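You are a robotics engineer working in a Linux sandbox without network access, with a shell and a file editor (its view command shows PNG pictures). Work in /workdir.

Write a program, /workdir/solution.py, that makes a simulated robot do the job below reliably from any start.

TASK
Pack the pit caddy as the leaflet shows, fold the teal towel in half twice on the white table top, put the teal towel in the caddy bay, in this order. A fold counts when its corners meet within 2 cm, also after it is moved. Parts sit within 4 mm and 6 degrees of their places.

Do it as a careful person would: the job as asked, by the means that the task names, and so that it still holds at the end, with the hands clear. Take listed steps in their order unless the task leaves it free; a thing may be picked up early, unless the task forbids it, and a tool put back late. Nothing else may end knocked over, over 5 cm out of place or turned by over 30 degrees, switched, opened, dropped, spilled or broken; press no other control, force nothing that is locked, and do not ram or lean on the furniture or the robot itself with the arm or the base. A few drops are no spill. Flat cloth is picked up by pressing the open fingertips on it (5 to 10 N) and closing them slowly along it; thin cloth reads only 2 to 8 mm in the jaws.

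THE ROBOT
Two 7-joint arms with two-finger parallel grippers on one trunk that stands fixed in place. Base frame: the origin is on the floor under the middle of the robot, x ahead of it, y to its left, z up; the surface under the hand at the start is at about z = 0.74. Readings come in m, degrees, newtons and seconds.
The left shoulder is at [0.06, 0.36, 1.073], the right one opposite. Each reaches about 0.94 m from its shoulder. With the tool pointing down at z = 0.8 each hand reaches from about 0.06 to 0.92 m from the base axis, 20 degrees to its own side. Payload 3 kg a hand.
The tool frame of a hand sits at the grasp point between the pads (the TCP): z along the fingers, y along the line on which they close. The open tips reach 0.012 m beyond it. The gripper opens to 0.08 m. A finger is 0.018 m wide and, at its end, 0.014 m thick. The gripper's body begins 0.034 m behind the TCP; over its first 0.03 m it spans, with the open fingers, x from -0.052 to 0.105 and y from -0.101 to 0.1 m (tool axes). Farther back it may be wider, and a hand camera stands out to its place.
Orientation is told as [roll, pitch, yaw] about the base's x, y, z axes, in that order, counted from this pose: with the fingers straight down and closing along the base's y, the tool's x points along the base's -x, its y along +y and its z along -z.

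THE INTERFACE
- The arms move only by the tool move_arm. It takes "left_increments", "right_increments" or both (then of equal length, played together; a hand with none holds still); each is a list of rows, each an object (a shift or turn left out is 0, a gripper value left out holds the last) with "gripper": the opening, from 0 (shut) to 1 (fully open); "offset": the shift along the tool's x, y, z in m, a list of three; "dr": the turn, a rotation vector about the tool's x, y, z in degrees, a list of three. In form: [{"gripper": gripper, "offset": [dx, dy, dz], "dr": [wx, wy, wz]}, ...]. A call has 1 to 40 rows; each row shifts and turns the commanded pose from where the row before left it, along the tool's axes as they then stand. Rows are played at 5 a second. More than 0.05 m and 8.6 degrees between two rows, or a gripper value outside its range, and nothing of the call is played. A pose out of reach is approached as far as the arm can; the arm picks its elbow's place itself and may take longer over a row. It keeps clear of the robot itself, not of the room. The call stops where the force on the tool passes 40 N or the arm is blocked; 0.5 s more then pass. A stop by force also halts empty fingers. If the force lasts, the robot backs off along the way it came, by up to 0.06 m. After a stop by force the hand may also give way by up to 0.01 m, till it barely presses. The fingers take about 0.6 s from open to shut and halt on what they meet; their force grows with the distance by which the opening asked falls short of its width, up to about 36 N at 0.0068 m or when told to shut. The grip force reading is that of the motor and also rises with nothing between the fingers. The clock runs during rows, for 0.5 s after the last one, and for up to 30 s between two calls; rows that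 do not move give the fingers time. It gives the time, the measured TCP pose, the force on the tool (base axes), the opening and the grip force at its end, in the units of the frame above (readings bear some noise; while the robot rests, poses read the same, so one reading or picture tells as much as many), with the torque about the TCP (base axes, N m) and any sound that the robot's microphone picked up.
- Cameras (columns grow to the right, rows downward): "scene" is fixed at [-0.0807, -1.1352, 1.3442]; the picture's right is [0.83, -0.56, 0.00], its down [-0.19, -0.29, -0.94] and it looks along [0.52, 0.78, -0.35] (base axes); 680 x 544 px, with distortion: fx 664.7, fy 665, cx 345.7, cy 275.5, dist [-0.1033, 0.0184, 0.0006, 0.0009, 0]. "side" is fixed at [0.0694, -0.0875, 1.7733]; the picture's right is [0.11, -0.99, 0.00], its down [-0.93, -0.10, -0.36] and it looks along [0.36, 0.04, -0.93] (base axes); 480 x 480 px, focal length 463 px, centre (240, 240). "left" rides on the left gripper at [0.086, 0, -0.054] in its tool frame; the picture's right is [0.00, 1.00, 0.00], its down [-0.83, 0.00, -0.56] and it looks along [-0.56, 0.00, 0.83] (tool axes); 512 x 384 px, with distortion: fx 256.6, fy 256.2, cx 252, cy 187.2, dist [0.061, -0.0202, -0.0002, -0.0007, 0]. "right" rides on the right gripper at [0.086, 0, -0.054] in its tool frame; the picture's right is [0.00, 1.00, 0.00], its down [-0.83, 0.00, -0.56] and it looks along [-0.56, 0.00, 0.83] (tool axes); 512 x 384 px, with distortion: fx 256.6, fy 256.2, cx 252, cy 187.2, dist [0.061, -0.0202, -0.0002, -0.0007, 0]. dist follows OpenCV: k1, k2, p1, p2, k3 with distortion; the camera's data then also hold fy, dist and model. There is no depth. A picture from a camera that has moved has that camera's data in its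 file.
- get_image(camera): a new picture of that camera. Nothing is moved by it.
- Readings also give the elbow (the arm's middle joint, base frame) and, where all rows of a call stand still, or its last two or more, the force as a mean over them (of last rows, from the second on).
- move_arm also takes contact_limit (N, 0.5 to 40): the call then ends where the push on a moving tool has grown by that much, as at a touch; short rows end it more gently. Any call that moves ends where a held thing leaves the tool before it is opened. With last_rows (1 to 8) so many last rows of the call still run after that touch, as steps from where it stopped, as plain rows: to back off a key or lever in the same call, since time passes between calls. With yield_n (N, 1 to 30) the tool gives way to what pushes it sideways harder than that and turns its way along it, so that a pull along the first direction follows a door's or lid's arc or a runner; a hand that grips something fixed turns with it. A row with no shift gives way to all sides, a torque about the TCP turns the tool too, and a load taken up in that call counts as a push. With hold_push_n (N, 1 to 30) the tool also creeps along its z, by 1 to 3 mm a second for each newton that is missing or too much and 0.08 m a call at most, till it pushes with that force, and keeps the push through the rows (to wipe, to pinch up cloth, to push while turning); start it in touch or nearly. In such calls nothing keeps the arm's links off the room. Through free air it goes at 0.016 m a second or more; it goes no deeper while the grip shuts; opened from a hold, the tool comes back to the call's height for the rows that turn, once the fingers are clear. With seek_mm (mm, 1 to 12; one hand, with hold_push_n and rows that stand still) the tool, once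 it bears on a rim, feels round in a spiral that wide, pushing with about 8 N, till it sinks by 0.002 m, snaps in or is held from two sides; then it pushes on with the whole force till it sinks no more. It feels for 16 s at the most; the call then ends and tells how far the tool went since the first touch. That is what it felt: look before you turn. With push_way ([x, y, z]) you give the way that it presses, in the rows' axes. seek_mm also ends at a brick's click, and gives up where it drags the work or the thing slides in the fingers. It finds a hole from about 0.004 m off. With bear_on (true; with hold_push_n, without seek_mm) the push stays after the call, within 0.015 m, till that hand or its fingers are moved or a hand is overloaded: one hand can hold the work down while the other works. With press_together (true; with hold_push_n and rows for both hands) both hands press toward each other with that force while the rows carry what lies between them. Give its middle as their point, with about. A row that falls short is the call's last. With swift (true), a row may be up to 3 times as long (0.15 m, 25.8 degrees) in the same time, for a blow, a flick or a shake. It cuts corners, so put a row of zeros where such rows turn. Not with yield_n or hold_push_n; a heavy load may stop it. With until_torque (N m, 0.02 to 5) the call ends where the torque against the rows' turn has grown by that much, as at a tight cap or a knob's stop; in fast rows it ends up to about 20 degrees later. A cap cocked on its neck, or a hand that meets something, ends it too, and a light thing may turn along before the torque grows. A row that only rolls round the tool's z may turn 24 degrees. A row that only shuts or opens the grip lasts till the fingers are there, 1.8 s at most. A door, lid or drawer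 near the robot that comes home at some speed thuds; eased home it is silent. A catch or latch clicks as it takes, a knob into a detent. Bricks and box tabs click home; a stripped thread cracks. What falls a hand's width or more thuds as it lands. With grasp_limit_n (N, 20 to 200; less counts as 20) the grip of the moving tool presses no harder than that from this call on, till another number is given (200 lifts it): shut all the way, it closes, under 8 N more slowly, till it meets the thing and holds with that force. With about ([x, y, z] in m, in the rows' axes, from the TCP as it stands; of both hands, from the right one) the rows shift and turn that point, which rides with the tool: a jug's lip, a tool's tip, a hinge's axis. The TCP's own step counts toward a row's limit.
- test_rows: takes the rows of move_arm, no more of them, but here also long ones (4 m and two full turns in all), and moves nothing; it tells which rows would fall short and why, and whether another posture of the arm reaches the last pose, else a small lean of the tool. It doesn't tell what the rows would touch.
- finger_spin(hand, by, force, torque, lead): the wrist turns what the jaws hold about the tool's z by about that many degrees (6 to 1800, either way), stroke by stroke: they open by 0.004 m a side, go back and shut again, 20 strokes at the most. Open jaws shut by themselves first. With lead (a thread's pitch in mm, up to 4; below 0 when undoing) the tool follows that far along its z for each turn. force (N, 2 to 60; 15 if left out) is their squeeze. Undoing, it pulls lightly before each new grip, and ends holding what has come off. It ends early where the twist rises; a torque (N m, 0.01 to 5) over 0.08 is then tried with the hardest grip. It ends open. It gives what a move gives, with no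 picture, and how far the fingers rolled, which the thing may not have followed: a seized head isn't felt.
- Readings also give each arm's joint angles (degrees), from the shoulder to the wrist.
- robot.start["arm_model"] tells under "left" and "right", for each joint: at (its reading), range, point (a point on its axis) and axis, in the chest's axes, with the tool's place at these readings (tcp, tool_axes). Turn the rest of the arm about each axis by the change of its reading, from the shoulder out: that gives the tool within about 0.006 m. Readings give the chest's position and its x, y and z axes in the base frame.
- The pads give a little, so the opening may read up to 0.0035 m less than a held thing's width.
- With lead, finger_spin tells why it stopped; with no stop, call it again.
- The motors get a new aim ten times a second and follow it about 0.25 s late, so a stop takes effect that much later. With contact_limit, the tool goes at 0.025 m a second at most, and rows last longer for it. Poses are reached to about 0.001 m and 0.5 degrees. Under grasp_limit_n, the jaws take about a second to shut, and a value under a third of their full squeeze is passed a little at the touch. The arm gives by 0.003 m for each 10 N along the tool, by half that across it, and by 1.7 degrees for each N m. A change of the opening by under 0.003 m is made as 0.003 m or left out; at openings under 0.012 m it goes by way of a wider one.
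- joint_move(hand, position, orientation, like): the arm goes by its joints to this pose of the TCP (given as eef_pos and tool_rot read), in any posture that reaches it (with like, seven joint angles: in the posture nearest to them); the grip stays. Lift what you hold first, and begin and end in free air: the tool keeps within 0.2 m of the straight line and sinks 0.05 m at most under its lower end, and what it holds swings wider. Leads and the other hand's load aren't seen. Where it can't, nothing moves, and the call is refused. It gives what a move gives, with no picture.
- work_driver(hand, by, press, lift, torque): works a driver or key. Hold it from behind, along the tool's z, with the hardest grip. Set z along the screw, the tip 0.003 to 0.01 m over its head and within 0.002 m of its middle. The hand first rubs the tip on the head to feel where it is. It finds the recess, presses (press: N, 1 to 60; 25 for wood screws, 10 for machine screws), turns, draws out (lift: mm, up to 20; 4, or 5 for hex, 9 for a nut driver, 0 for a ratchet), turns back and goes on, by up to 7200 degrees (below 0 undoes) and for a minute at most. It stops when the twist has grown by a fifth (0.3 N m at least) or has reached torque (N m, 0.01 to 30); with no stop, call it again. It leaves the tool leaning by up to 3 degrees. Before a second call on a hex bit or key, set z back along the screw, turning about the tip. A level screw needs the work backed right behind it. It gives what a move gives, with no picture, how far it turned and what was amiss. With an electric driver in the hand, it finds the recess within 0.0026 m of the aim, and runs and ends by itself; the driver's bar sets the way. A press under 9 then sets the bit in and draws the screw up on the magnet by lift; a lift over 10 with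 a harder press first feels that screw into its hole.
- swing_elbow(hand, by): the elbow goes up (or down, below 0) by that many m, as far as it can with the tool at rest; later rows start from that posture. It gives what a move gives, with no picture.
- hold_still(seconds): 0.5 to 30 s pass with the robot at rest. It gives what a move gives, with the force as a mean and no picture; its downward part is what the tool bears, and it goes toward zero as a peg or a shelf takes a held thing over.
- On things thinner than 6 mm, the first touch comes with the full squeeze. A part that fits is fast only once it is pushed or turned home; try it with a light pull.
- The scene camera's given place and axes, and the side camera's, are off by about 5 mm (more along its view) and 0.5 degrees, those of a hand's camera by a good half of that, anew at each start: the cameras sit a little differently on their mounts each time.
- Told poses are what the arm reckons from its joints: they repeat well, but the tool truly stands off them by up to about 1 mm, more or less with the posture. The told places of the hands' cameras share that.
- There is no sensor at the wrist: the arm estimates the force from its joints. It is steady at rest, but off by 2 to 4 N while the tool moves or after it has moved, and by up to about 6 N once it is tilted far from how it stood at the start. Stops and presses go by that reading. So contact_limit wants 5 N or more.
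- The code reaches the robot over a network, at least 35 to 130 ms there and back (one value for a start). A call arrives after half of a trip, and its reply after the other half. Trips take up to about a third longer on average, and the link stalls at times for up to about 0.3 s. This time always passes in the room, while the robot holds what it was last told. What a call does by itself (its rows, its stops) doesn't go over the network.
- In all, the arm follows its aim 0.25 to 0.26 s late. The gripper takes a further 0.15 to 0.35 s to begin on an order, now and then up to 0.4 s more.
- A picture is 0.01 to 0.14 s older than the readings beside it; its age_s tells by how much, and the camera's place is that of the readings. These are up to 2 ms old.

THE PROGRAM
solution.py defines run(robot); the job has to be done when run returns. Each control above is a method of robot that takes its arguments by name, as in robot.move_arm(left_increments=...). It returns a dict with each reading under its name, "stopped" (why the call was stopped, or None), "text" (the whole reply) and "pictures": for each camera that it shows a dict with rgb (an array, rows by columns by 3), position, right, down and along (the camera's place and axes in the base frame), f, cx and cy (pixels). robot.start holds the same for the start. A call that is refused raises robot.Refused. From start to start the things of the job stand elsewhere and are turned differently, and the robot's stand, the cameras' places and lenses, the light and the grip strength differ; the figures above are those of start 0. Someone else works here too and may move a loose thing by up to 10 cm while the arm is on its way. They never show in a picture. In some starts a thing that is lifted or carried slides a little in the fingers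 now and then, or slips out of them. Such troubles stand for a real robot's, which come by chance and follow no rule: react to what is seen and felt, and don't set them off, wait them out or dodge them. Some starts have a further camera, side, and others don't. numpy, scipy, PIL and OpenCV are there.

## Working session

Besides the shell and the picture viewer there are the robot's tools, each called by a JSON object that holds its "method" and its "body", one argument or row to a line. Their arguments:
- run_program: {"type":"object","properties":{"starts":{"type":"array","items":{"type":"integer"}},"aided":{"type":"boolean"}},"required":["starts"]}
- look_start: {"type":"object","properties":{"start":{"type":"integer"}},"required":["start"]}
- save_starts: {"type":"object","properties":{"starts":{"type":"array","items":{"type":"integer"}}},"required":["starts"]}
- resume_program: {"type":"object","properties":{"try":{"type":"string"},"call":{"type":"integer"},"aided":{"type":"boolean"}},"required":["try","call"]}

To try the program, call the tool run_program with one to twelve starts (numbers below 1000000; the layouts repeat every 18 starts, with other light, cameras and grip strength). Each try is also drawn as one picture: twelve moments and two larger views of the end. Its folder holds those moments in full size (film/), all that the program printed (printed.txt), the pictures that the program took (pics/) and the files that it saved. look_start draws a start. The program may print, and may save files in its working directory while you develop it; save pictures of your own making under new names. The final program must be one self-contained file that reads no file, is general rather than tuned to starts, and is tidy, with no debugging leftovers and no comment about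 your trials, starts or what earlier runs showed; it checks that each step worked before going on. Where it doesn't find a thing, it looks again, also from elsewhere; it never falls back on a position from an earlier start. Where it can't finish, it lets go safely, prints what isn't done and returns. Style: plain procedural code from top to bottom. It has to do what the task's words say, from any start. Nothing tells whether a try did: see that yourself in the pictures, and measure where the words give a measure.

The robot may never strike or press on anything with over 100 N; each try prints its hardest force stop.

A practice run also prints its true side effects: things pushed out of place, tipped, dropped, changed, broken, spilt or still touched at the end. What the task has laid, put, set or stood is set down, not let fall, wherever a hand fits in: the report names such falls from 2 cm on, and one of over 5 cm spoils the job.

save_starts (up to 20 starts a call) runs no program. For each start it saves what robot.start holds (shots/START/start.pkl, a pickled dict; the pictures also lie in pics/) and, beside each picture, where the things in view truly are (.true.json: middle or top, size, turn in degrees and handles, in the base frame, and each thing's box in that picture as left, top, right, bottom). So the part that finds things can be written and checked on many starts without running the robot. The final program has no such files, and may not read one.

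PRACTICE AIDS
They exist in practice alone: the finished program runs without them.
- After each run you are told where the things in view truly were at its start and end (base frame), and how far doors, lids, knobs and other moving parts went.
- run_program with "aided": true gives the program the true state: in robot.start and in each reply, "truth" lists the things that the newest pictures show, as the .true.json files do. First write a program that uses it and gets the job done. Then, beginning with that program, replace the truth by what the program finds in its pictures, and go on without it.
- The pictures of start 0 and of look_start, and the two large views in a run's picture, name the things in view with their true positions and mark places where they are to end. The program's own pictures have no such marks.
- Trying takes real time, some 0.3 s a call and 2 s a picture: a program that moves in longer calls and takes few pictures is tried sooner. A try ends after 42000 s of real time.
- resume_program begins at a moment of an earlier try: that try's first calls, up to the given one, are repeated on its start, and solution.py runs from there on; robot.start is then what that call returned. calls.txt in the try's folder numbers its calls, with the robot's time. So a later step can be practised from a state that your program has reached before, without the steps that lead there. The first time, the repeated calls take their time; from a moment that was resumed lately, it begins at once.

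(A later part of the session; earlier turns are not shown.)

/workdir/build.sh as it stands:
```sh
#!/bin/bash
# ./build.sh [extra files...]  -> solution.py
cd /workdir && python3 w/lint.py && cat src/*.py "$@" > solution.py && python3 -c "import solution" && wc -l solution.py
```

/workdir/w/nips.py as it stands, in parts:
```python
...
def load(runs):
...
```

```bash
cd /workdir && ./build.sh && cmp solution.py w/solution_108.py; cd w && cat > fa.py <<'EOF'
import pickle,glob,numpy as np
np.set_printoptions(precision=1,suppress=True,linewidth=200)
def recs():
    out=[]
    for d in sorted(glob.glob('../runs/109_start*')):
        try: f=open(d+'/feel.pkl','rb')
        except Exception as e: print(d,e); continue
        while True:
            try: r=pickle.load(f)
            except EOFError: break
            r['run']=d[-3:]; out.append(r)
    return out
def local(r,c):
    o=r['out']; n=np.array([-o[1],o[0]])
    d=c[:,:2]-r['tip']
    return np.c_[-d@o, d@n, c[:,2]-0.74]*1000
if __name__=='__main__':
  R=recs()
  for kind in ('strip','packet','bay'):
    print('=====',kind)
    for r in R:
        if r['kind']!=kind: continue
        b,a=r.get('before'),r['after']
        def gap(c):
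            if c is None: return -1
            if kind=='strip':
                p=min(((0,1),(2,3)),key=lambda p:np.linalg.norm(c[list(p),:2]-r['tip'],axis=1).min())
                return np.linalg.norm(c[p[0]]-c[p[1]])*1000
            return max(np.linalg.norm(c[i]-c[j]) for i in range(4) for j in range(4))*1000
        s=f"{r['run']} t{r['t']:5.0f} gap {gap(b):4.0f}->{gap(a):4.0f} rough {r['rough']*1000:5.1f}"
        if kind!='bay':
            s+=f"->{r['rough2']*1000:5.1f}"
            if r['feel']:
                h,H=r['feel']
                if all(np.ndim(x) for x in H):
                    H=np.array(H); s+=f" {h[0]} z2 {H[:4,2]-H[4,2]} z1 {H[:4,0]-H[4,0]} F {H[:,3]}"
                else: s+=' nan'
        print(s)
EOF
python3 fa.py
```

```text
dup []
undefined set() shadow set()
unused [] long lines 0
2470 solution.py
===== strip
127 t 1238 gap    5->   7 rough   7.0->  4.8 r z2 [2.7 3.1 3.2 2.9] z1 [2.6 3.5 3.6 3.2] F [4.9 5.  5.3 6.1 4.6]
127 t 1238 gap   10->  10 rough   4.6->  4.7 r z2 [2.4 3.1 2.8 2.6] z1 [2.  2.1 2.5 1.5] F [4.1 4.9 7.4 4.7 3.8]
127 t 2066 gap    6->   4 rough   9.5->  5.7 r z2 [2.6 2.8 2.8 2.8] z1 [2.6 1.3 1.2 1.3] F [4.3 4.7 4.4 4.7 5.8]
127 t 2066 gap    8->   6 rough   6.0->  6.0 l z2 [2.3 2.8 2.7 2.6] z1 [2.4 2.8 2.9 2.6] F [6.7 4.3 4.7 5.2 4.7]
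127 t 2438 gap    5->   3 rough   6.5->  5.5 r z2 [1.  1.  1.4 4.3] z1 [-0.2 -0.8 -0.7  2.3] F [3.2 3.6 4.2 4.6 2.7]
127 t 2438 gap   13->  11 rough   7.1->  6.5 l z2 [2.5 3.  2.8 2.7] z1 [2.4 3.  2.9 2.7] F [4.9 4.6 6.7 5.1 6.3]
129 t 1135 gap   14->  13 rough   3.5->  3.5 r z2 [2.4 2.8 2.8 2.4] z1 [2.3 2.8 2.9 2.4] F [4.  4.3 5.  5.2 5.1]
129 t 1135 gap   17->  16 rough   5.5->  5.6 r z2 [2.3 2.7 2.5 2.1] z1 [2.4 2.7 2.6 2.2] F [5.5 4.  4.6 4.6 6.5]
129 t 1897 gap    8->   9 rough   4.3->  4.1 l z2 [2.3 2.6 2.9 2.6] z1 [2.3 2.6 2.9 2.6] F [4.8 5.2 4.7 5.2 5.6]
129 t 1897 gap   10->   7 rough   7.0->  5.1 r z2 [2.5 2.6 2.6 2.3] z1 [2.6 2.8 2.6 2.3] F [6.  6.4 4.5 5.4 5.8]
132 t 1115 gap    8->   9 rough   7.5->  7.0 r z2 [2.4 2.7 2.4 2.5] z1 [2.4 2.9 2.4 2.4] F [5.4 5.4 4.7 3.8 4.4]
132 t 1115 gap   14->  11 rough   8.5->  6.0 r z2 [2.5 2.8 2.6 2.6] z1 [2.5 2.8 2.6 2.6] F [6.1 5.2 5.1 5.2 4. ]
132 t 1992 gap   25->  27 rough   inf->  inf r z2 [2.5 3.3 3.3 2.3] z1 [2.5 3.5 3.4 2.3] F [4.9 4.9 4.9 5.1 4.3]
132 t 1992 gap   15->  13 rough  11.5-> 10.5 r z2 [2.5 2.6 2.7 2.7] z1 [2.5 2.6 2.8 2.7] F [5.4 5.4 4.6 5.  3.6]
133 t  927 gap    5->   6 rough   5.0->  5.0 r z2 [2.5 3.  2.8 2.8] z1 [2.5 3.  2.8 2.8] F [4.6 3.7 4.7 5.  3.8]
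133 t  927 gap    4->   4 rough   5.0->  4.8 l z2 [2.6 2.9 2.9 2.4] z1 [2.6 2.9 2.7 2.4] F [4.2 5.1 1.9 5.  6.6]
133 t 1887 gap    7->   7 rough   6.5->  5.0 r z2 [2.3 2.6 2.6 2.3] z1 [2.3 2.7 2.6 2.4] F [4.2 5.8 5.5 5.2 3.2]
133 t 1887 gap    9->   9 rough   5.0->  5.5 r z2 [2.5 2.6 2.6 2.4] z1 [2.5 2.6 2.6 2.4] F [4.3 3.2 4.3 5.5 4. ]
133 t 2589 gap   40->  38 rough   5.5->  4.5 r z2 [2.3 2.3 2.1 1.6] z1 [2.3 2.3 2.1 1.6] F [5.5 5.2 4.9 5.6 3.8]
133 t 2589 gap   21->  21 rough  11.0-> 10.5 r z2 [2.1 2.7 2.6 2.2] z1 [2.1 2.8 2.5 2.2] F [5.2 5.1 3.9 4.7 6.2]
135 t 1809 gap   10->  10 rough  11.0-> 10.0 r z2 [2.7 2.8 2.8 2.5] z1 [2.7 2.8 2.7 2.6] F [4.9 4.9 5.3 4.9 3.7]
135 t 1809 gap   11->  12 rough  13.0-> 12.0 l z2 [2.5 2.7 2.8 2.5] z1 [2.5 2.7 2.8 2.5] F [5.5 4.1 5.2 5.4 5.8]
135 t 2389 gap    9->   9 rough  12.5-> 13.0 r z2 [2.4 2.7 2.8 2.6] z1 [1.1 1.2 1.2 1. ] F [4.9 5.8 4.7 5.3 4.2]
135 t 2389 gap    9->   9 rough   6.0->  5.5 r z2 [2.3 2.8 2.7 2.5] z1 [2.5 2.8 2.6 2.4] F [5.1 5.3 3.8 5.  6. ]
136 t 1413 gap   22->  17 rough   6.5->  5.9 r z2 [2.3 2.7 2.8 2.4] z1 [2.2 2.7 2.8 2.4] F [4.3 4.2 4.4 5.2 6.3]
136 t 1413 gap   21->  12 rough  10.0->  9.5 l z2 [2.1 3.  2.9 2.4] z1 [2.2 3.  2.8 2.4] F [5.5 3.4 5.9 5.  4. ]
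137 t 1024 gap    2->   4 rough   7.5->  7.0 r z2 [2.7 2.8 3.  2.6] z1 [2.7 2.8 3.  2.6] F [3.4 4.4 5.3 5.3 4.9]
137 t 1024 gap   11->   9 rough   6.5->  6.0 l z2 [2.5 2.8 2.8 2.7] z1 [2.4 2.8 2.9 2.6] F [4.8 5.1 6.1 4.2 3.7]
137 t 1559 gap   10->  10 rough  10.0->  9.5 r z2 [2.6 2.9 2.6 2.5] z1 [2.6 2.9 2.6 2.5] F [5.4 4.9 6.1 5.2 5.7]
137 t 1559 gap   13->  13 rough  11.5-> 11.0
137 t 2071 gap    6->   6 rough   9.0->  9.5 r z2 [2.3 2.7 2.7 2.3] z1 [2.4 2.8 2.8 2.5] F [4.8 5.2 5.2 5.2 4. ]
137 t 2071 gap    7->   7 rough   5.0->  4.8
140 t  991 gap   12->  12 rough   7.5->  6.5
140 t  991 gap   18->  11 rough   7.5->  6.0 l z2 [2.3 2.5 2.5 2.3] z1 [2.3 2.5 2.5 2.3] F [4.8 5.  5.2 4.7 4.9]
140 t 1557 gap    3->   4 rough   7.5->  5.5 l z2 [2.6 2.9 3.  2.8] z1 [2.7 2.9 3.  2.8] F [4.4 5.1 5.4 4.6 5.2]
140 t 1557 gap    5->   5 rough   4.5->  4.0 r z2 [2.4 2.8 2.7 2.6] z1 [2.4 2.8 2.6 2.6] F [4.8 5.3 4.5 4.7 5.5]
141 t  874 gap    8->   7 rough   5.5->  5.7 r z2 [2.4 2.7 2.6 2.2] z1 [2.3 2.7 2.6 2.2] F [4.7 4.7 4.8 3.9 4.8]
141 t  874 gap    6->   8 rough   7.5->  5.0 r z2 [2.3 2.6 2.4 2.3] z1 [2.3 2.6 2.5 2.4] F [5.  5.4 6.1 5.8 5.3]
141 t 2032 gap   14->  14 rough  12.0-> 11.5 r z2 [2.7 2.9 2.8 2.7] z1 [2.7 2.9 2.8 2.6] F [3.7 4.4 5.2 4.2 5.1]
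141 t 2032 gap   10->   9 rough  11.0->  8.5 r z2 [2.2 2.9 2.8 2.8] z1 [2.3 2.9 2.6 2.8] F [5.5 4.7 4.  5.7 3.5]
142 t  766 gap    8->   8 rough   7.5->  8.5 l z2 [2.5 2.6 2.8 2.4] z1 [2.5 2.6 2.7 2.3] F [5.  4.7 5.2 4.5 5.3]
142 t  766 gap    7->   7 rough   5.0->  5.0 l z2 [2.2 2.6 2.6 2.4] z1 [2.5 2.6 2.6 2.4] F [4.7 4.9 5.  4.  3.7]
142 t 1382 gap   24->  23 rough   4.0->  3.5 r z2 [2.6 2.8 2.5 2.1] z1 [3.6 2.8 2.6 2.3] F [4.9 4.7 4.1 5.5 5.1]
142 t 1382 gap   13->  13 rough   7.5->  7.9 r z2 [2.5 2.7 2.6 2.3] z1 [3.7 2.7 2.5 2.4] F [5.4 5.  4.1 4.5 5. ]
142 t 1669 gap    3->   2 rough   8.5->  7.5 r z2 [2.3 2.9 2.6 2.4] z1 [2.8 2.9 2.7 2.6] F [5.8 4.4 5.3 5.9 5.5]
142 t 1669 gap   16->  15 rough   7.5->  7.5 r z2 [2.7 2.8 3.  2.6] z1 [2.6 2.8 3.  2.6] F [4.5 4.9 5.3 5.3 4.7]
142 t 2301 gap   20->  27 rough   4.7->  3.5 r z2 [2.9 3.1 2.7 1.8] z1 [2.5 2.7 2.2 1.3] F [4.1 3.7 5.  5.  4.6]
142 t 2301 gap   10->  10 rough   9.0-> 12.0 r z2 [2.6 2.7 2.7 2.7] z1 [2.5 2.7 2.9 2.7] F [3.9 4.5 5.9 4.8 6.2]
145 t 1397 gap    9->  10 rough   8.5->  7.3 r z2 [2.6 2.7 2.5 2.5] z1 [2.6 2.8 2.5 2.5] F [4.  5.9 5.1 4.6 5.3]
145 t 1397 gap    5->   3 rough   9.0->  5.5 l z2 [2.3 2.8 2.6 2.6] z1 [2.2 2.7 2.5 2.5] F [4.2 4.8 4.6 5.1 5.9]
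145 t 2295 gap    4->   5 rough   4.6->  5.7 r z2 [2.1 2.4 2.8 2.4] z1 [2.1 2.4 2.8 2.4] F [5.8 4.6 5.  5.3 5.3]
145 t 2295 gap    5->   3 rough   8.7->  5.6 l z2 [2.1 2.3 2.7 2.4] z1 [2.1 2.3 2.6 2.5] F [4.7 4.7 3.9 6.2 4.7]
147 t 1230 gap   25->  25 rough   8.0->  6.5 l z2 [2.6 3.3 3.3 2.7] z1 [2.6 3.2 3.3 2.7] F [5.3 4.1 4.8 4.6 4.8]
147 t 1230 gap    6->   7 rough   8.0->  8.1 l z2 [2.3 2.8 2.5 2.3] z1 [2.4 2.8 2.5 2.3] F [4.7 5.3 5.3 4.7 5. ]
===== packet
127 t 1406 gap   19->  20 rough   inf->  inf l z2 [4.8 4.9 4.6 3.2] z1 [4.8 5.  4.6 3.2] F [4.9 5.4 4.9 4.9 4.6]
129 t 1292 gap   15->  15 rough  10.0->  9.0 r z2 [4.7 4.9 4.9 4.3] z1 [4.7 4.9 4.9 4.3] F [4.4 4.7 4.  4.6 4.5]
129 t 2057 gap   11->  12 rough   8.5->  7.5 r z2 [4.5 5.  4.6 4. ] z1 [4.6 5.  4.6 4. ] F [5.4 4.6 5.  5.2 6.7]
132 t 1281 gap   17->  17 rough  13.0-> 12.5 r z2 [4.6 4.8 4.5 3.6] z1 [4.8 4.8 4.6 3.6] F [4.5 5.2 4.4 5.1 5.2]
132 t 2158 gap   29->  29 rough  12.0->  7.5 r z2 [4.4 5.2 5.5 3. ] z1 [4.3 5.2 5.3 3.1] F [5.3 4.9 3.8 5.7 4.7]
133 t 1097 gap   15->  14 rough   7.5->  6.5 l z2 [5.  5.7 4.9 4.2] z1 [5.1 5.7 4.9 4.2] F [4.  4.6 5.1 5.2 6. ]
133 t 2062 gap   23->  22 rough   9.0->  8.0 l z2 [4.6 4.5 4.7 3.8] z1 [4.5 4.5 4.6 3.8] F [3.5 5.3 4.8 5.2 6.2]
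135 t 1968 gap   15->  14 rough  10.5->  9.0 l z2 [4.4 4.9 4.4 3.7] z1 [4.6 5.  4.4 3.7] F [6.1 4.1 5.1 4.8 5.5]
135 t 2566 gap   14->  12 rough  12.5->  9.5 l z2 [4.4 5.1 4.9 4.4] z1 [4.4 5.1 4.9 4.4] F [5.  4.4 5.1 5.4 6.1]
136 t 1582 gap   20->  19 rough  16.0-> 16.0 l z2 [4.5 4.7 4.7 3.8] z1 [4.4 4.8 4.6 3.8] F [4.1 5.3 4.2 4.7 4.8]
137 t 1192 gap   11->  11 rough   9.5->  8.5 l z2 [4.4 5.  5.  4.6] z1 [4.4 5.1 5.  4.6] F [4.6 5.4 5.2 4.7 4.7]
137 t 1724 gap   22->  23 rough  15.5-> 15.0 l z2 [4.4 5.1 4.7 3.7] z1 [4.4 5.  4.6 3.7] F [5.2 4.9 4.7 5.5 5.7]
137 t 2246 gap   17->  17 rough  13.0-> 12.0 l z2 [4.2 5.2 4.8 4.5] z1 [4.2 5.2 4.9 4.5] F [5.1 4.9 5.4 5.1 6.3]
140 t 1726 gap   17->  16 rough   6.2->  6.2 r z2 [4.5 5.2 4.8 3.6] z1 [4.6 5.2 4.6 3.8] F [5.  5.1 3.9 5.5 3. ]
141 t 1046 gap   20->  20 rough  10.0->  7.5 l z2 [4.8 5.1 4.7 3.9] z1 [4.  4.3 3.9 3.2] F [4.4 4.8 5.2 4.5 4. ]
141 t 2200 gap   28->  27 rough   inf->  inf l z2 [4.9 4.9 4.4 3.6] z1 [4.7 4.9 4.5 3.5] F [4.3 4.9 5.5 4.8 5.1]
142 t  941 gap   18->  19 rough  11.5->  9.5 l z2 [4.6 5.  4.8 4.1] z1 [4.6 5.  4.9 4.1] F [4.9 5.2 5.8 5.4 5.3]
142 t 1839 gap   16->  16 rough  15.0-> 15.5 l z2 [4.3 5.2 4.6 3.9] z1 [4.3 5.  4.6 3.9] F [5.3 4.5 5.7 4.7 5.6]
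142 t 2477 gap   24->  23 rough   inf-> 14.0 l z2 [5.2 4.6 4.3 2.9] z1 [5.1 4.7 4.5 2.8] F [3.8 4.9 5.4 4.2 4.6]
145 t 1558 gap   19->  18 rough   9.5->  9.0 l z2 [4.4 4.9 4.7 4.1] z1 [4.4 4.7 4.7 4.1] F [4.7 4.9 5.1 5.  5.6]
145 t 2491 gap   16->  15 rough   7.0->  5.5 l z2 [4.3 5.1 4.7 4.2] z1 [4.4 4.9 4.6 4.2] F [6.1 3.6 4.3 5.  5.8]
147 t 1395 gap   24->  23 rough  13.0-> 11.0 r z2 [4.5 5.1 5.  3.3] z1 [2.8 3.4 3.5 2.1] F [4.  4.5 5.3 4.6 2.7]
===== bay
127 t 1450 gap   -1->  13 rough   inf
129 t 1325 gap   -1->  13 rough   9.5
129 t 2094 gap   -1->   8 rough   7.5
132 t 1314 gap   -1->  16 rough  12.5
132 t 2193 gap   -1->  30 rough   9.0
133 t 1130 gap   -1->  12 rough   7.5
133 t 2100 gap   -1->   8 rough   8.0
135 t 2004 gap   -1->  15 rough  12.0
135 t 2604 gap   -1->  11 rough   9.5
136 t 1616 gap   -1->  20 rough  17.5
137 t 1225 gap   -1->   9 rough   8.5
137 t 1764 gap   -1->  22 rough   inf
137 t 2295 gap   -1->  13 rough  12.5
140 t 1765 gap   -1->  11 rough   5.8
141 t 1094 gap   -1->  15 rough   7.0
141 t 2249 gap   -1->  25 rough   inf
142 t  978 gap   -1->  15 rough  12.5
142 t 1876 gap   -1->  13 rough  13.5
142 t 2514 gap   -1->  21 rough  15.5
145 t 1607 gap   -1->  12 rough   9.5
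145 t 2527 gap   -1->  13 rough   7.5
147 t 1436 gap   -1->  22 rough  15.5
```

```bash
cd /workdir/w && cat > fb.py <<'EOF'
from fa import *
R=recs()
np.set_printoptions(precision=0,suppress=True,linewidth=200)
for i,r in enumerate(R):
    if r['kind']=='packet':
        H=np.array(r['feel'][1]); z=H[:4,2]-H[4,2]
        L=local(r,r['after']); bay=R[i+1]
        g=lambda c:max(np.linalg.norm(c[i]-c[j]) for i in range(4) for j in range(4))*1000
        yaw=(H[0,8]-np.degrees(np.arctan2(r['out'][1],r['out'][0])))%180
        print(r['run'],'z',' '.join(f'{x:.1f}' for x in z),f'yaw{yaw:4.0f}','| depth',L[:,0],'side',L[:,1],'z',' '.join(f'{x:.1f}' for x in L[:,2]),f"gap {g(r['after']):.0f} bay {g(bay['after']):.1f} rough {r['rough2']*1000:.1f} {bay['rough']*1000:.1f}")
print()
for i,r in enumerate(R):
    if r['kind']=='strip' and r['feel']:
        H=np.array(r['feel'][1]); z=H[:4,2]-H[4,2]; c=r['after']
        p=list(min(((0,1),(2,3)),key=lambda p:np.linalg.norm(c[list(p),:2]-r['tip'],axis=1).min()))
        L=local(r,c[p]); L=L[np.argsort(L[:,2])]
        yaw=(H[0,8]-np.degrees(np.arctan2(r['out'][1],r['out'][0])))%180
        print(r['run'],'z',' '.join(f'{x:.1f}' for x in z),f'yaw{yaw:4.0f}','| depth',L[:,0],'side',L[:,1],'z',' '.join(f'{x:.1f}' for x in L[:,2]),f"gap {np.linalg.norm(L[0]-L[1]):.0f} rough {r['rough2']*1000:.1f}")
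EOF
python3 fb.py; cat ../src/j_fold.py
```

```text
127 z 4.8 4.9 4.6 3.2 yaw   0 | depth [11.  8. 11. 10.] side [-10.   5.  10.   4.] z 8.0 8.0 7.0 9.0 gap 20 bay 13.5 rough inf inf
129 z 4.7 4.9 4.9 4.3 yaw   0 | depth [ 9. 12.  1.  1.] side [-4. -2.  4. -1.] z 2.0 1.0 9.0 4.0 gap 15 bay 12.7 rough 9.0 9.5
129 z 4.5 5.0 4.6 4.0 yaw 180 | depth [11.  8.  2.  4.] side [-2.  8.  4. -1.] z 1.0 1.0 1.0 8.0 gap 12 bay 8.3 rough 7.5 7.5
132 z 4.6 4.8 4.5 3.6 yaw   0 | depth [ 3.  4. 10.  8.] side [  1.  -3. -13.   3.] z 12.0 5.0 3.0 1.0 gap 17 bay 15.8 rough 12.5 12.5
132 z 4.4 5.2 5.5 3.0 yaw   0 | depth [ 2. 28.  5. 30.] side [-1.  0.  4. -7.] z 1.0 8.0 1.0 5.0 gap 29 bay 29.8 rough 7.5 9.0
133 z 5.0 5.7 4.9 4.2 yaw 180 | depth [4. 4. 9. 6.] side [-3. -1. 10. -1.] z 5.0 6.0 1.0 3.0 gap 14 bay 11.9 rough 6.5 7.5
133 z 4.6 4.5 4.7 3.8 yaw   0 | depth [ 7. 11.  1.  6.] side [  5. -16.  -2.   2.] z 1.0 4.0 5.0 2.0 gap 22 bay 7.7 rough 8.0 8.0
135 z 4.4 4.9 4.4 3.7 yaw 180 | depth [10. 13.  2.  6.] side [-9.  5.  0. -6.] z 1.0 2.0 6.0 7.0 gap 14 bay 15.2 rough 9.0 12.0
135 z 4.4 5.1 4.9 4.4 yaw   0 | depth [3. 4. 4. 2.] side [ -4. -13.  -3.  -1.] z 1.0 1.0 7.0 2.0 gap 12 bay 11.0 rough 9.5 9.5
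136 z 4.5 4.7 4.7 3.8 yaw 180 | depth [14.  4. -1.  4.] side [ 7. -4. -0.  6.] z 1.0 1.0 2.0 17.0 gap 19 bay 19.5 rough 16.0 17.5
137 z 4.4 5.0 5.0 4.6 yaw   0 | depth [ 7.  2. -2.  1.] side [ 3. -7. -4. -0.] z 1.0 1.0 2.0 8.0 gap 11 bay 9.2 rough 8.5 8.5
137 z 4.4 5.1 4.7 3.7 yaw 180 | depth [5. 6. 8. 5.] side [  6.   3. -14.  -1.] z 3.0 15.0 1.0 3.0 gap 23 bay 21.9 rough 15.0 inf
137 z 4.2 5.2 4.8 4.5 yaw   0 | depth [-1.  7. -1. -2.] side [  2. -13.  -3.  -1.] z 2.0 3.0 11.0 8.0 gap 17 bay 13.0 rough 12.0 12.5
140 z 4.5 5.2 4.8 3.6 yaw   0 | depth [ 9. 12.  8.  8.] side [ -3. -12.   4.   2.] z 1.0 1.0 3.0 1.0 gap 16 bay 11.0 rough 6.2 5.8
141 z 4.8 5.1 4.7 3.9 yaw   0 | depth [6. 6. 2. 8.] side [  2.   5.  -5. -14.] z 6.0 5.0 3.0 1.0 gap 20 bay 14.8 rough 7.5 7.0
141 z 4.9 4.9 4.4 3.6 yaw   0 | depth [ 5. 12. 12.  8.] side [ -0. -19.   3.   8.] z 4.0 1.0 17.0 2.0 gap 27 bay 24.9 rough inf inf
142 z 4.6 5.0 4.8 4.1 yaw 180 | depth [4. 8. 6. 9.] side [ -1.   5.   2. -11.] z 10.0 10.0 2.0 1.0 gap 19 bay 15.3 rough 9.5 12.5
142 z 4.3 5.2 4.6 3.9 yaw 180 | depth [14.  6.  3.  6.] side [-9.  1.  1. -4.] z 4.0 6.0 9.0 15.0 gap 16 bay 13.3 rough 15.5 13.5
142 z 5.2 4.6 4.3 2.9 yaw   0 | depth [ 9. 16. 15. 15.] side [  5.   2. -15.   6.] z 12.0 17.0 1.0 1.0 gap 23 bay 21.4 rough 14.0 15.5
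145 z 4.4 4.9 4.7 4.1 yaw 180 | depth [1. 2. 2. 9.] side [ -0.   4.  -0. -12.] z 6.0 6.0 3.0 1.0 gap 18 bay 12.2 rough 9.0 9.5
145 z 4.3 5.1 4.7 4.2 yaw   0 | depth [ 9.  5. -0.  5.] side [ 6. -9. -1. -2.] z 3.0 1.0 3.0 5.0 gap 15 bay 12.6 rough 5.5 7.5
147 z 4.5 5.1 5.0 3.3 yaw   0 | depth [17. 17.  6. 27.] side [ 5. -3. -2.  4.] z 1.0 1.0 14.0 4.0 gap 23 bay 22.5 rough 11.0 15.5

127 z 2.7 3.1 3.2 2.9 yaw   0 | depth [2. 0.] side [-7. -1.] z 1.0 4.0 gap 7 rough 4.8
127 z 2.4 3.1 2.8 2.6 yaw   0 | depth [ 3. -4.] side [ 6. -1.] z 1.0 3.0 gap 10 rough 4.7
127 z 2.6 2.8 2.8 2.8 yaw 180 | depth [-0.  2.] side [-3. -6.] z 1.0 1.0 gap 4 rough 5.7
127 z 2.3 2.8 2.7 2.6 yaw   0 | depth [1. 2.] side [ 0. -2.] z 5.0 11.0 gap 6 rough 6.0
127 z 1.0 1.0 1.4 4.3 yaw   0 | depth [3. 0.] side [-1.  1.] z 1.0 2.0 gap 3 rough 5.5
127 z 2.5 3.0 2.8 2.7 yaw   0 | depth [4. 3.] side [ 7. -0.] z 3.0 11.0 gap 11 rough 6.5
129 z 2.4 2.8 2.8 2.4 yaw   0 | depth [-2.  1.] side [-8.  3.] z 1.0 7.0 gap 13 rough 3.5
129 z 2.3 2.7 2.5 2.1 yaw   0 | depth [9. 5.] side [13. -1.] z 2.0 6.0 gap 16 rough 5.6
129 z 2.3 2.6 2.9 2.6 yaw 180 | depth [-2. -4.] side [11.  3.] z 1.0 1.0 gap 9 rough 4.1
129 z 2.5 2.6 2.6 2.3 yaw   0 | depth [ 5. -0.] side [-10.  -6.] z 1.0 5.0 gap 7 rough 5.1
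132 z 2.4 2.7 2.4 2.5 yaw 180 | depth [3. 1.] side [-4.  1.] z 1.0 8.0 gap 9 rough 7.0
132 z 2.5 2.8 2.6 2.6 yaw   0 | depth [ 6. -2.] side [ 5. -1.] z 1.0 6.0 gap 11 rough 6.0
132 z 2.5 3.3 3.3 2.3 yaw 180 | depth [ 4. 30.] side [-4. -4.] z 1.0 2.0 gap 27 rough inf
132 z 2.5 2.6 2.7 2.7 yaw 180 | depth [8. 1.] side [10.  1.] z 1.0 7.0 gap 13 rough 10.5
133 z 2.5 3.0 2.8 2.8 yaw 180 | depth [3. 1.] side [ 4. -1.] z 1.0 2.0 gap 6 rough 5.0
133 z 2.6 2.9 2.9 2.4 yaw 180 | depth [5. 1.] side [-5. -3.] z 2.0 2.0 gap 4 rough 4.8
133 z 2.3 2.6 2.6 2.3 yaw 180 | depth [0. 3.] side [ 3. -3.] z 3.0 4.0 gap 7 rough 5.0
133 z 2.5 2.6 2.6 2.4 yaw 180 | depth [-1.  4.] side [0. 8.] z 1.0 1.0 gap 9 rough 5.5
133 z 2.3 2.3 2.1 1.6 yaw 180 | depth [ 0. 18.] side [  2. -31.] z 4.0 4.0 gap 38 rough 4.5
133 z 2.1 2.7 2.6 2.2 yaw 180 | depth [6. 2.] side [-18.   2.] z 2.0 8.0 gap 21 rough 10.5
135 z 2.7 2.8 2.8 2.5 yaw 180 | depth [4. 3.] side [-5.  6.] z 3.0 5.0 gap 10 rough 10.0
135 z 2.5 2.7 2.8 2.5 yaw 180 | depth [-3.  8.] side [-0. -3.] z 4.0 5.0 gap 12 rough 12.0
135 z 2.4 2.7 2.8 2.6 yaw   0 | depth [2. 1.] side [-5. -3.] z 1.0 10.0 gap 9 rough 13.0
135 z 2.3 2.8 2.7 2.5 yaw 180 | depth [5. 0.] side [10.  2.] z 1.0 3.0 gap 9 rough 5.5
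136 z 2.3 2.7 2.8 2.4 yaw 180 | depth [-3.  7.] side [ 7. -3.] z 1.0 10.0 gap 17 rough 5.9
136 z 2.1 3.0 2.9 2.4 yaw 180 | depth [1. 2.] side [-2.  2.] z 1.0 12.0 gap 12 rough 9.5
137 z 2.7 2.8 3.0 2.6 yaw   0 | depth [0. 1.] side [3. 1.] z 1.0 3.0 gap 4 rough 7.0
137 z 2.5 2.8 2.8 2.7 yaw 180 | depth [-1. -1.] side [-7.  2.] z 1.0 5.0 gap 9 rough 6.0
137 z 2.6 2.9 2.6 2.5 yaw   0 | depth [6. 2.] side [-8. -1.] z 1.0 7.0 gap 10 rough 9.5
137 z 2.3 2.7 2.7 2.3 yaw 180 | depth [6. 3.] side [ 1. -5.] z 4.0 5.0 gap 6 rough 9.5
140 z 2.3 2.5 2.5 2.3 yaw   0 | depth [2. 7.] side [-3. -1.] z 1.0 11.0 gap 11 rough 6.0
140 z 2.6 2.9 3.0 2.8 yaw   0 | depth [ 3. -1.] side [5. 7.] z 1.0 2.0 gap 4 rough 5.5
140 z 2.4 2.8 2.7 2.6 yaw 180 | depth [3. 3.] side [-1.  4.] z 4.0 4.0 gap 5 rough 4.0
141 z 2.4 2.7 2.6 2.2 yaw   0 | depth [4. 5.] side [-4.  2.] z 1.0 5.0 gap 7 rough 5.7
141 z 2.3 2.6 2.4 2.3 yaw 180 | depth [-1.  6.] side [1. 6.] z 1.0 1.0 gap 8 rough 5.0
141 z 2.7 2.9 2.8 2.7 yaw   0 | depth [5. 5.] side [-4.  2.] z 1.0 13.0 gap 14 rough 11.5
141 z 2.2 2.9 2.8 2.8 yaw   0 | depth [-0. -1.] side [ 3. -2.] z 1.0 8.0 gap 9 rough 8.5
142 z 2.5 2.6 2.8 2.4 yaw  90 | depth [10.  3.] side [9. 6.] z 6.0 8.0 gap 8 rough 8.5
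142 z 2.2 2.6 2.6 2.4 yaw  90 | depth [2. 4.] side [-1. -8.] z 1.0 2.0 gap 7 rough 5.0
142 z 2.6 2.8 2.5 2.1 yaw 180 | depth [-4. 12.] side [ -1. -18.] z 1.0 1.0 gap 23 rough 3.5
142 z 2.5 2.7 2.6 2.3 yaw   0 | depth [9. 4.] side [11.  0.] z 1.0 6.0 gap 13 rough 7.9
142 z 2.3 2.9 2.6 2.4 yaw   0 | depth [4. 4.] side [-2. -3.] z 1.0 2.0 gap 2 rough 7.5
142 z 2.7 2.8 3.0 2.6 yaw 180 | depth [4. 5.] side [ 5. -6.] z 1.0 11.0 gap 15 rough 7.5
142 z 2.9 3.1 2.7 1.8 yaw 180 | depth [19. -2.] side [-23.  -5.] z 1.0 4.0 gap 27 rough 3.5
142 z 2.6 2.7 2.7 2.7 yaw 180 | depth [3. 3.] side [ 4. -1.] z 5.0 14.0 gap 10 rough 12.0
145 z 2.6 2.7 2.5 2.5 yaw 180 | depth [2. 3.] side [-9.  1.] z 1.0 1.0 gap 10 rough 7.3
145 z 2.3 2.8 2.6 2.6 yaw 180 | depth [2. 0.] side [1. 2.] z 1.0 2.0 gap 3 rough 5.5
145 z 2.1 2.4 2.8 2.4 yaw 180 | depth [-1. -1.] side [1. 6.] z 1.0 1.0 gap 5 rough 5.7
145 z 2.1 2.3 2.7 2.4 yaw 180 | depth [4. 3.] side [-5. -2.] z 1.0 1.0 gap 3 rough 5.6
147 z 2.6 3.3 3.3 2.7 yaw 180 | depth [26.  3.] side [7. 1.] z 1.0 10.0 gap 25 rough 6.5
147 z 2.3 2.8 2.5 2.3 yaw 180 | depth [ 5. -1.] side [-4. -1.] z 1.0 1.0 gap 7 rough 8.1


# ---------------------------------------------------------------- folding the towel
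# Each fold is made by lifting the towel along its fold line, so that the halves hang side by side,
# and sweeping it down on the table with the fold leading.

# The towel after each fold: its size along the fold and across it, and how rough its corners may be.
STRIP, STRIP_ROUGHNESS = (TOWEL_LONG + 0.003, TOWEL_SHORT / 2), 0.0172
PACKET, PACKET_ROUGHNESS = (TOWEL_SHORT / 2 + 0.002, TOWEL_LONG / 2 + 0.007), 0.0127
BAY_ROUGHNESS, TUCKED_ROUGHNESS, TUCKED_LACK = 0.0165, 0.0175, 0.0095
LOOP_OPENING, LOOP_OUT, LOOP_PITCH, LOOP_TURN, LOOP_LIFT = 0.045, 0.004, -15, 18, 0.095
RIDGE_REACH, RIDGE_TIPS, RIDGE_PITCH, RIDGE_SLOPE = 0.108, 0.042, -40, 22
GATE = np.array([BAY[0], -CADDY_HALF[1] - 0.065])
SCOOP_OPENING, SCOOP_ROLLS, DRAW_LIFT = 0.03, (7, 4.5), 0.147
MOST_SECONDS = 5700


def sweep_course(hang, end, drag=0.0):
    """The course for laying a fold; dragging it on at half its height unrolls the ends."""
    return np.array([[0, hang + 0.025], [0.8 * hang, 0.72 * hang], [0.95 * hang + drag, 0.58 * hang],
                     [1.45 * hang + drag, end + 0.01], [1.45 * hang + drag + 0.02, end]])


def ridge_ways(first, loop, outward):
    """The poses for the second fold: one hand pinches the loop and lifts it, the other takes the ridge that rises."""
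    second, out = OTHER[first], np.concatenate([outward, np.zeros(outward.shape[:-1] + (4,))], -1)
    pinch = fingertips_down(loop + LOOP_OUT * outward, wrist_yaw(first, loop, heading(-outward))[0], LOOP_PITCH)
    take = raised(fingertips_down(loop - RIDGE_REACH * outward,
                                  wrist_yaw(second, loop, heading(outward))[0], RIDGE_PITCH), RIDGE_TIPS)
    lifted = pinch + [0, 0, LOOP_LIFT, 0, LOOP_TURN, 0]
    waiting, coming = take + [0, 0, 0.06, 0, 14, 0] - 0.07 * out, take + [0, 0, 0.04, 0, 7, 0] - 0.04 * out
    return {first: np.stack([pinch, lifted, lifted], -2), second: np.stack([waiting, coming, take], -2)}


def ridge_effort(first, loop, outward):
    """How hard the second fold is; a wrist that is nearly straight at the ridge may flip over as it rises."""
    second, ways = OTHER[first], ridge_ways(first, loop, outward)
    crossed = np.maximum(-SIDE[first] * outward[..., 1] - 0.35, 0)
    tight = 0.39 * cramped(first, loop) + 0.8 * cramped(second, loop - RIDGE_REACH * outward)
    straight = 0.25 * ramp(wrist_posture(second, ways[second][..., 2, :])[1], 34, 25)
    return np.max([effort(ways), 0.6 + tight, 0.6 + straight], axis=0) + 10 * crossed


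def strip_lays(pitches, spacing, lead):
    """The ways of laying the first fold, with this lead if it can be, rated also by how well the second can follow."""
    lays, things = [], cKDTree(obstacles())
    for drag, cost in ((0.065, 0.0), (0.03, 0.3), (0.0, 0.7)):
        course = sweep_course(TOWEL_SHORT / 2 - 0.02, 0.012, drag)
        frames, costs = free_frames(np.arange(-60, 61, 10), [-1, 1], course[-1, 0] - 0.03, TOWEL_LONG + 0.02)
        if len(frames):
            loops = frames[:, :2] + 0.015 * travel(frames)
            later = np.min([ridge_effort(hand, loops, travel(frames)) for hand in HANDS], axis=0)
            around = frames[:, None, :2] + np.array([[-0.28], [-0.2], [0.12]]) * travel(frames)[:, None]
            crowded = things.query(np.insert(around, 2, state["table"] + 0.1, axis=2))[0].min(axis=1) < 0.05
            costs += cost + 2 * np.maximum(later, 0.6) + 2 * (later > 1) + crowded + 1.5 * (frames[:, 3] != lead)
            lays += rate_lays(frames, costs, HANDS, spacing, course, [[pitches[hand]] for hand in HANDS])
    return lays


def fold_along(robot, first, second):
    """Folds the spread towel along its length, given the ends of a flat long hem; False if the arms can't.

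    The half with that hem goes underneath, where it can't be checked later.
    """
    inward, cloud = left_of(unit(second - first)), obstacles()
    ends = dict(zip(HANDS, sorted((first, second), key=lambda end: -end[1])))
    middles = {hand: ends[hand] + (TOWEL_SHORT / 2 - 0.002) * inward for hand in HANDS}
    across = unit(ends["left"] - ends["right"])
    lead = np.sign(inward @ left_of(across))

    def pose_at(hand, edge):
        spot = edge - SIDE[hand] * across * 0.012
        return fingertips_down(spot, wrist_yaw(hand, spot, heading(across) - 90 - 90 * SIDE[hand])[0], pitches[hand])

    options = []
    for pitches in (dict(zip(HANDS, pair)) for pair in sorted(product(NIP_PITCHES + (24,), repeat=2), key=max)):
        options.append((pitches, {hand: pose_at(hand, middles[hand]) for hand in HANDS}))
    for pitches, poses in sorted(options, key=lambda option: max(effort(approach(option[1])), 0.75)):
        if (all(can_nip(*item) for item in poses.items()) and free_hands(poses.values(), cloud)
                and strip_lays(pitches, TOWEL_LONG - 0.04, lead) and can_approach(robot, poses)):
            break
    else:
        return False
    if move(robot, approach(poses), opening=NIP_OPENING):
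        return True
    for hand in HANDS:
        view, outward = look(robot, hand), SIDE[hand] * across
        edge, base = edge_near(view, middles[hand], outward), edge_near(view, ends[hand] - 0.03 * outward, -inward)
        if edge is None:
            return False
        poses[hand] = pose_at(hand, edge if base is None else edge + 0.7 * inward * ((base - ends[hand]) @ inward))
    nip(robot, poses)
    missed = {hand: pose for hand, pose in poses.items() if not has_cloth(hand)}
    leave_cloth(robot, list(missed), NIP_OPENING)
    if take_cloth(robot, missed, []) and lift(robot, HANDS, 0.185):
        spacing = pull_taut(robot, TOWEL_LONG)
        ways = all(map(has_cloth, HANDS)) and reach_lay(robot, strip_lays(pitches, spacing, lead))
        if ways and not move(robot, ways, step=0.014):
            leave_cloth(robot, HANDS)
            state.update(folds=1, towel=state["towel"] - 0.05 * state["way"])
            return True
    give_up(robot)
    return True


def neat_strip(views, outline):
    """The middle and the outward way of the strip's folded side; None unless its corners meet at both ends."""
    corners = rectangle_of(outline)[0]
    if all(roughness(views, outline, tip) < STRIP_ROUGHNESS for tip in corners[np.argsort(corners @ state["way"])[:2]]):
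        return loop_of(outline, state["way"], *STRIP)
    return None


def packet_lays(pitches, spacing):
    """The ways of laying the second fold so that it points at the end of the caddy's bay."""
    course = sweep_course(TOWEL_LONG / 2 - 0.022, 0.014)
    before, aside, askew, lead = lattice(span(0.07, 0.19, 0.02), span(-0.04, 0.1, 0.02), span(-30, 30, 10), [-1, 1]).T
    way = direction(state["caddy"][2] + 90 + askew)
    ends = in_caddy(GATE)[:2] - way * before[:, None] - left_of(way) * aside[:, None]
    frames = np.c_[ends, heading(way * lead[:, None]), lead]
    rim = lattice(np.linspace(-course[-1, 0], 0, 4), [-0.08, 0.08])
    room = room_at(ends[:, None] + way[:, None] * rim[:, :1] + left_of(way)[:, None] * rim[:, 1:]).min(axis=1)
    swing = np.abs(frames[:, 2] + 90 - heading(state["aim"]["left"] - state["aim"]["right"]) % 360)
    costs = 0.006 * abs(askew) + 0.5 * abs(aside) / before + 0.001 * abs(wrap(swing)) + 3 * abs(before - 0.12)
    fit = (room > 0.01) & (np.abs(frames[:, 2]) < 115) & (np.abs(aside) < 0.6 * before)
    return rate_lays(frames[fit], costs[fit], HANDS, spacing, course, pitches, apart=0.04)


def pinch_loop(robot, hand, loop, outward):
    """Pinches both layers of the strip at its fold, reaching a little farther in after each miss."""
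    for deeper in (0.0, 0.003, 0.006):
        if nip(robot, {hand: ridge_ways(hand, loop - deeper * outward, outward)[hand][0]}) and has_cloth(hand, 3):
            return True
        leave_cloth(robot, [hand], LOOP_OPENING)
    return False


def level_ridge(robot, first, outward):
    """Lifts the fold line and brings it level, on a way on which no wrist flips over."""
    second, aims = OTHER[first], state["aim"]
    pivot, pose = (raised(aims[hand], 0.135) for hand in (first, second))
    tilt = Rotation.from_rotvec(np.r_[left_of(outward), 0] * RIDGE_SLOPE, degrees=True)
    level = {first: np.r_[pivot[:4], -16, pivot[5]],
             second: np.r_[pivot[:3] + tilt.apply(pose[:3] - pivot[:3]), 0, -20, pose[5]]}
    for straight_up in (0.01, 0.07, 0.04, 0.1, 0.15, 0.135):
        ways = {hand: [raised(aims[hand], straight_up), level[hand]] for hand in HANDS}
        if in_reach(robot, {hand: ways[hand] + [raised(level[hand], 0.04)] for hand in HANDS}, step=0.015):
            break
    return move(robot, ways, step=0.015) in (None, "out of reach")


def take_ridge(robot, first, loop, outward):
    """Gets hold of the strip's fold line with both hands and lifts it; False if a hand misses."""
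    second, ways = OTHER[first], ridge_ways(first, loop, outward)
    if not pinch_loop(robot, first, loop, outward):
        return False
    if go(robot, first, ways[first][1], step=0.01):
        note(robot.swing_elbow(hand=first, by=0.2))
        if go(robot, first, ways[first][1], step=0.01):
            return False
    if go(robot, second, *ways[second][1:], step=0.025, opening=0.08):
        return False
    note(robot.move_arm(**{second + "_increments": [{"gripper": part} for part in (0.7, 0.45, 0.2, 0.0)]}))
    return has_cloth(second, 4) and level_ridge(robot, first, outward)


def fold_across(robot, loop, outward):
    """Folds the strip in half, given the middle of its folded side; False if the arms can't."""
    cloud = obstacles()
    for first in sorted(HANDS, key=lambda hand: ridge_effort(hand, loop, outward)):
        ways = ridge_ways(first, loop, outward)
        lead_in = approach({hand: raised(way[0], 0 if hand == first else -0.1) for hand, way in ways.items()}, 0.17)
        if (ridge_effort(first, loop, outward) < 1.15 and effort(lead_in) < 1.15
                and all(free_hands([*lead_in[hand], *ways[hand]], cloud, 0.08) for hand in HANDS)
                and in_reach(robot, {hand: [*lead_in[hand], *raised(ways[hand], 0.003)] for hand in HANDS})):
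            break
    else:
        return False
    if move(robot, lead_in, opening=LOOP_OPENING):
        return True
    note(robot.swing_elbow(hand=OTHER[first], by=0.2))
    seen = edge_near(look(robot, first), loop, outward)
    if seen is None:
        return False
    if take_ridge(robot, first, seen, outward) and all(map(has_cloth, HANDS)):
        aims = state["aim"]
        lays = packet_lays([[aims[hand][4], -25] for hand in HANDS], length((aims["left"] - aims["right"])[:2]))
        ways = reach_lay(robot, lays)
        if ways and not move(robot, ways, step=0.014):
            leave_cloth(robot, HANDS)
            hems = np.sign(left_of(state["way"]) @ (aims[OTHER[first]] - aims[first])[:2])
            state.update(folds=2, towel=state["towel"] - 0.08 * state["way"], hems=hems)
            return True
    if any(map(has_cloth, HANDS)):
        give_up(robot)
    return True


def smooth_towel(robot, views, outline):
    """Strokes the corners that may be curled if the towel lies flat or is folded once; returns how it looks then."""
    if state["folds"] == 1 and loop_of(outline, state["way"], *STRIP):
        tips, lacks = rectangle_of(outline)[0], np.zeros(4)
        loose = (tips - tips.mean(axis=0)) @ state["way"] < 0
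        rough = [loose[k] and roughness(views, outline, tip) > 0.0102 for k, tip in enumerate(tips)]
    elif flat_hem(outline, 0.02):
        tips, lacks = tips_of(outline)
        rough = (lacks > 0.005) | ((tips - tips.mean(axis=0)) @ state["way"] > 0)
    else:
        return views, outline
    sides = unit(np.roll(tips, -1, axis=0) - tips)
    for k in sorted(np.flatnonzero(rough), key=lambda k: tips[k, 1]):
        smooth_corner(robot, tips[k], unit(sides[k - 1] - sides[k]), np.clip(2 * lacks[k] + 0.018, 0.07, 0.13))
    return see_towel(robot) if any(rough) else (views, outline)


def fold_towel(robot):
    """Spreads the towel till it lies flat and folds it twice, starting anew whenever a fold isn't neat."""
    tries = 0
    while state["reply"]["t"] < MOST_SECONDS:
        views, outline = smooth_towel(robot, *see_towel(robot))
        strip, hem = state["folds"] == 1 and tries < 2 and neat_strip(views, outline), flat_hem(outline, 0.0145)
        tries = tries + 1 if strip else 0
        if not (strip and fold_across(robot, *strip) or hem and fold_along(robot, *hem)):
            corners = [corner for ends in free_hems(outline, state["way"]) for corner in hem_corners(outline, ends)]
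            hands, spacing, flaps = lift_towel(robot, outline, corners + corners_of(outline, views))
            if hands:
                lay_flat(robot, hands, spacing, flaps)
        if state["folds"] == 2:
            return
    raise Unfinished("the towel could not be folded neatly and put in the bay")


# ---------------------------------------------------------------- putting the towel away

def see_packet(robot):
    """Looks straight down at the folded towel and the caddy; returns the view and the towel's outline, if it shows."""
    stand_back(robot)
    x, y = state["towel"]
    for ahead in (0.055, 0.11):
        place = np.r_[max(x + ahead, 0.42), (2 * y + state["caddy"][1]) / 3, state["table"] + SAFE_HEIGHT]
        view = look_from(robot, "left", np.r_[place, 0, 25, 0])
        outline = towel_outline([view], *work_area(), height=0.004)
        if outline is not None and follow_caddy(view):
            state["towel"] = centre_of(outline)
            break
    return view, outline


def draw_packet(robot, loop, outward, course, last_step):
    """Scoops up the packet's fold and draws it along a course of places in the caddy's frame and heights.

    Most of the packet stays on what it lies on, which keeps the layers together.
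    """
    spots = np.array([in_caddy(spot)[:2] for spot in course[:, :2]])
    yaws = segment(wrap(heading(outward) - 90), state["caddy"][2], len(course) + 1)[1:]

    def way_for(loop, pitch, roll=SCOOP_ROLLS[0]):
        scoop = fingertips_down(loop + outward * (0.0095 - SCOOP_OPENING / 2), wrap(heading(outward) - 90), pitch)
        scoop += [0, 0, ground_at(loop) + np.radians(roll) * (SCOOP_OPENING / 2 + FINGERTIP[2]), -roll, 0, 0]
        return np.vstack([scoop, fingertips_down(spots, yaws, pitch) + course[:, 2:] * np.eye(6)[2]])

    cloud = obstacles()
    pitches = sorted((-15, 12, 20), key=lambda pitch: max(effort({"left": way_for(loop, pitch)}), 0.5))
    for lean in product(pitches, SCOOP_ROLLS):
        way = way_for(loop, *lean)
        if free_hands(way, cloud, SCOOP_OPENING, 0.002) and in_reach(robot, {"left": [raised(way[0], 0.12), *way]}):
            break
    else:
        return False
    if hop(robot, {"left": raised(way[0], 0.12)}, opening=SCOOP_OPENING):
        return False
    loop = edge_near(look(robot, "left"), loop, outward)
    if loop is None:
        return False
    way = way_for(loop, *lean)
    done = nip(robot, {"left": way[0]}, -outward) and has_cloth("left", 4)
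    if done:
        way[0] = raised(state["aim"]["left"], 0.01)
        rising, sinking = np.array_split(way, 2)
        done = not (go(robot, "left", *rising, step=0.012) or go(robot, "left", *sinking, step=last_step))
        state["way"] = direction(state["aim"]["left"][5] + 90)
    done = done and has_cloth("left")
    leave_cloth(robot, ["left"], 0.026)
    return done


def packet_corner(outline):
    """Where the towel's four corners lie on each other, and the way outward there."""
    corners = rectangle_of(outline)[0]
    k = (corners @ (state["hems"] * left_of(state["way"]) - state["way"])).argmax()
    return corners[k], unit(corners[k] - corners[k - 2])


def packet_roughness(robot, view, outline):
    """Looks at the packet's four corners also from near, with the left hand as low as it is free."""
    (tip, outward), cloud, views = packet_corner(outline), obstacles(), [view]
    for height, inside in product(span(0.065, 0.165, 0.025), (0.124, 0.08)):
        place = tip - inside * outward
        pose = np.r_[place, state["table"] + height, 0, 0, wrist_yaw("left", place, heading(outward))[0]]
        way = [at_height(state["aim"]["left"], 0.2), at_height(pose, 0.2), pose]
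        if free_hands([pose, raised(pose, 0.04)], cloud, 0.08) and in_reach(robot, {"left": way}):
            go(robot, "left", *way, opening=0.08)
            views.append(look(robot, "left"))
            go(robot, "left", way[1])
            break
    return roughness(views, outline, tip)


def is_tucked(outline, rough):
    """Whether the packet's corner is so blunt or so thick that a layer must be turned under; no stroke mends that."""
    return length(outline - packet_corner(outline)[0]).min() > TUCKED_LACK or TUCKED_ROUGHNESS < rough < np.inf


def stow_course(grip, lined_up):
    """The course on which the packet is drawn up to the bay's end, or from there over the wall into the bay."""
    if lined_up:
        over = np.array([[-0.165, 0.07], [-0.14, 0.085], [-0.10, 0.10], [-0.04, 0.11], [0.02, 0.11], [0.06, 0.07],
                         [0.086, 0.018]])
        return np.c_[np.full(len(over), BAY[0]), over][over[:, 0] > min(grip[1] + 0.015, 0.08)]
    goal = np.r_[GATE[0], max(GATE[1] - 0.02, grip[1] + 0.05)]
    return np.c_[goal - np.outer([1.3, 0.5, 0], unit(goal - grip)) * DRAW_LIFT, [DRAW_LIFT, 0.65 * DRAW_LIFT, 0.014]]


def stow_towel(robot):
    """Draws the packet up to the bay's end and then into it, looking at it after each step; False if it isn't neat."""
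    lined_up, strokes = False, 0
    for _ in range(11):
        view, outline = see_packet(robot)
        packet = outline is not None and loop_of(outline, state["way"], *PACKET, 0.010 if lined_up else 0.020)
        if not packet:
            break
        if (np.abs(caddy_spots(outline) - BAY) < BAY_HALF + 0.002).all():
            return packet_roughness(robot, view, outline) < BAY_ROUGHNESS
        course = stow_course(caddy_spots(packet[0] - 0.02 * packet[1]), lined_up)
        rough = packet_roughness(robot, view, outline) if lined_up else 0.0
        if lined_up and is_tucked(outline, rough) or rough > PACKET_ROUGHNESS and strokes == 2:
            break
        if rough > PACKET_ROUGHNESS:
            smooth_corner(robot, *packet_corner(outline), 0.07)
            strokes += 1
        elif draw_packet(robot, *packet, course, 0.012 if lined_up else 0.003):
            state["towel"], lined_up = state["aim"]["left"][:2] - 0.08 * state["way"], True
    return False


def pack_towel(robot):
    chart_table(robot)
    fold_towel(robot)
    while not stow_towel(robot):
        fold_towel(robot)
```

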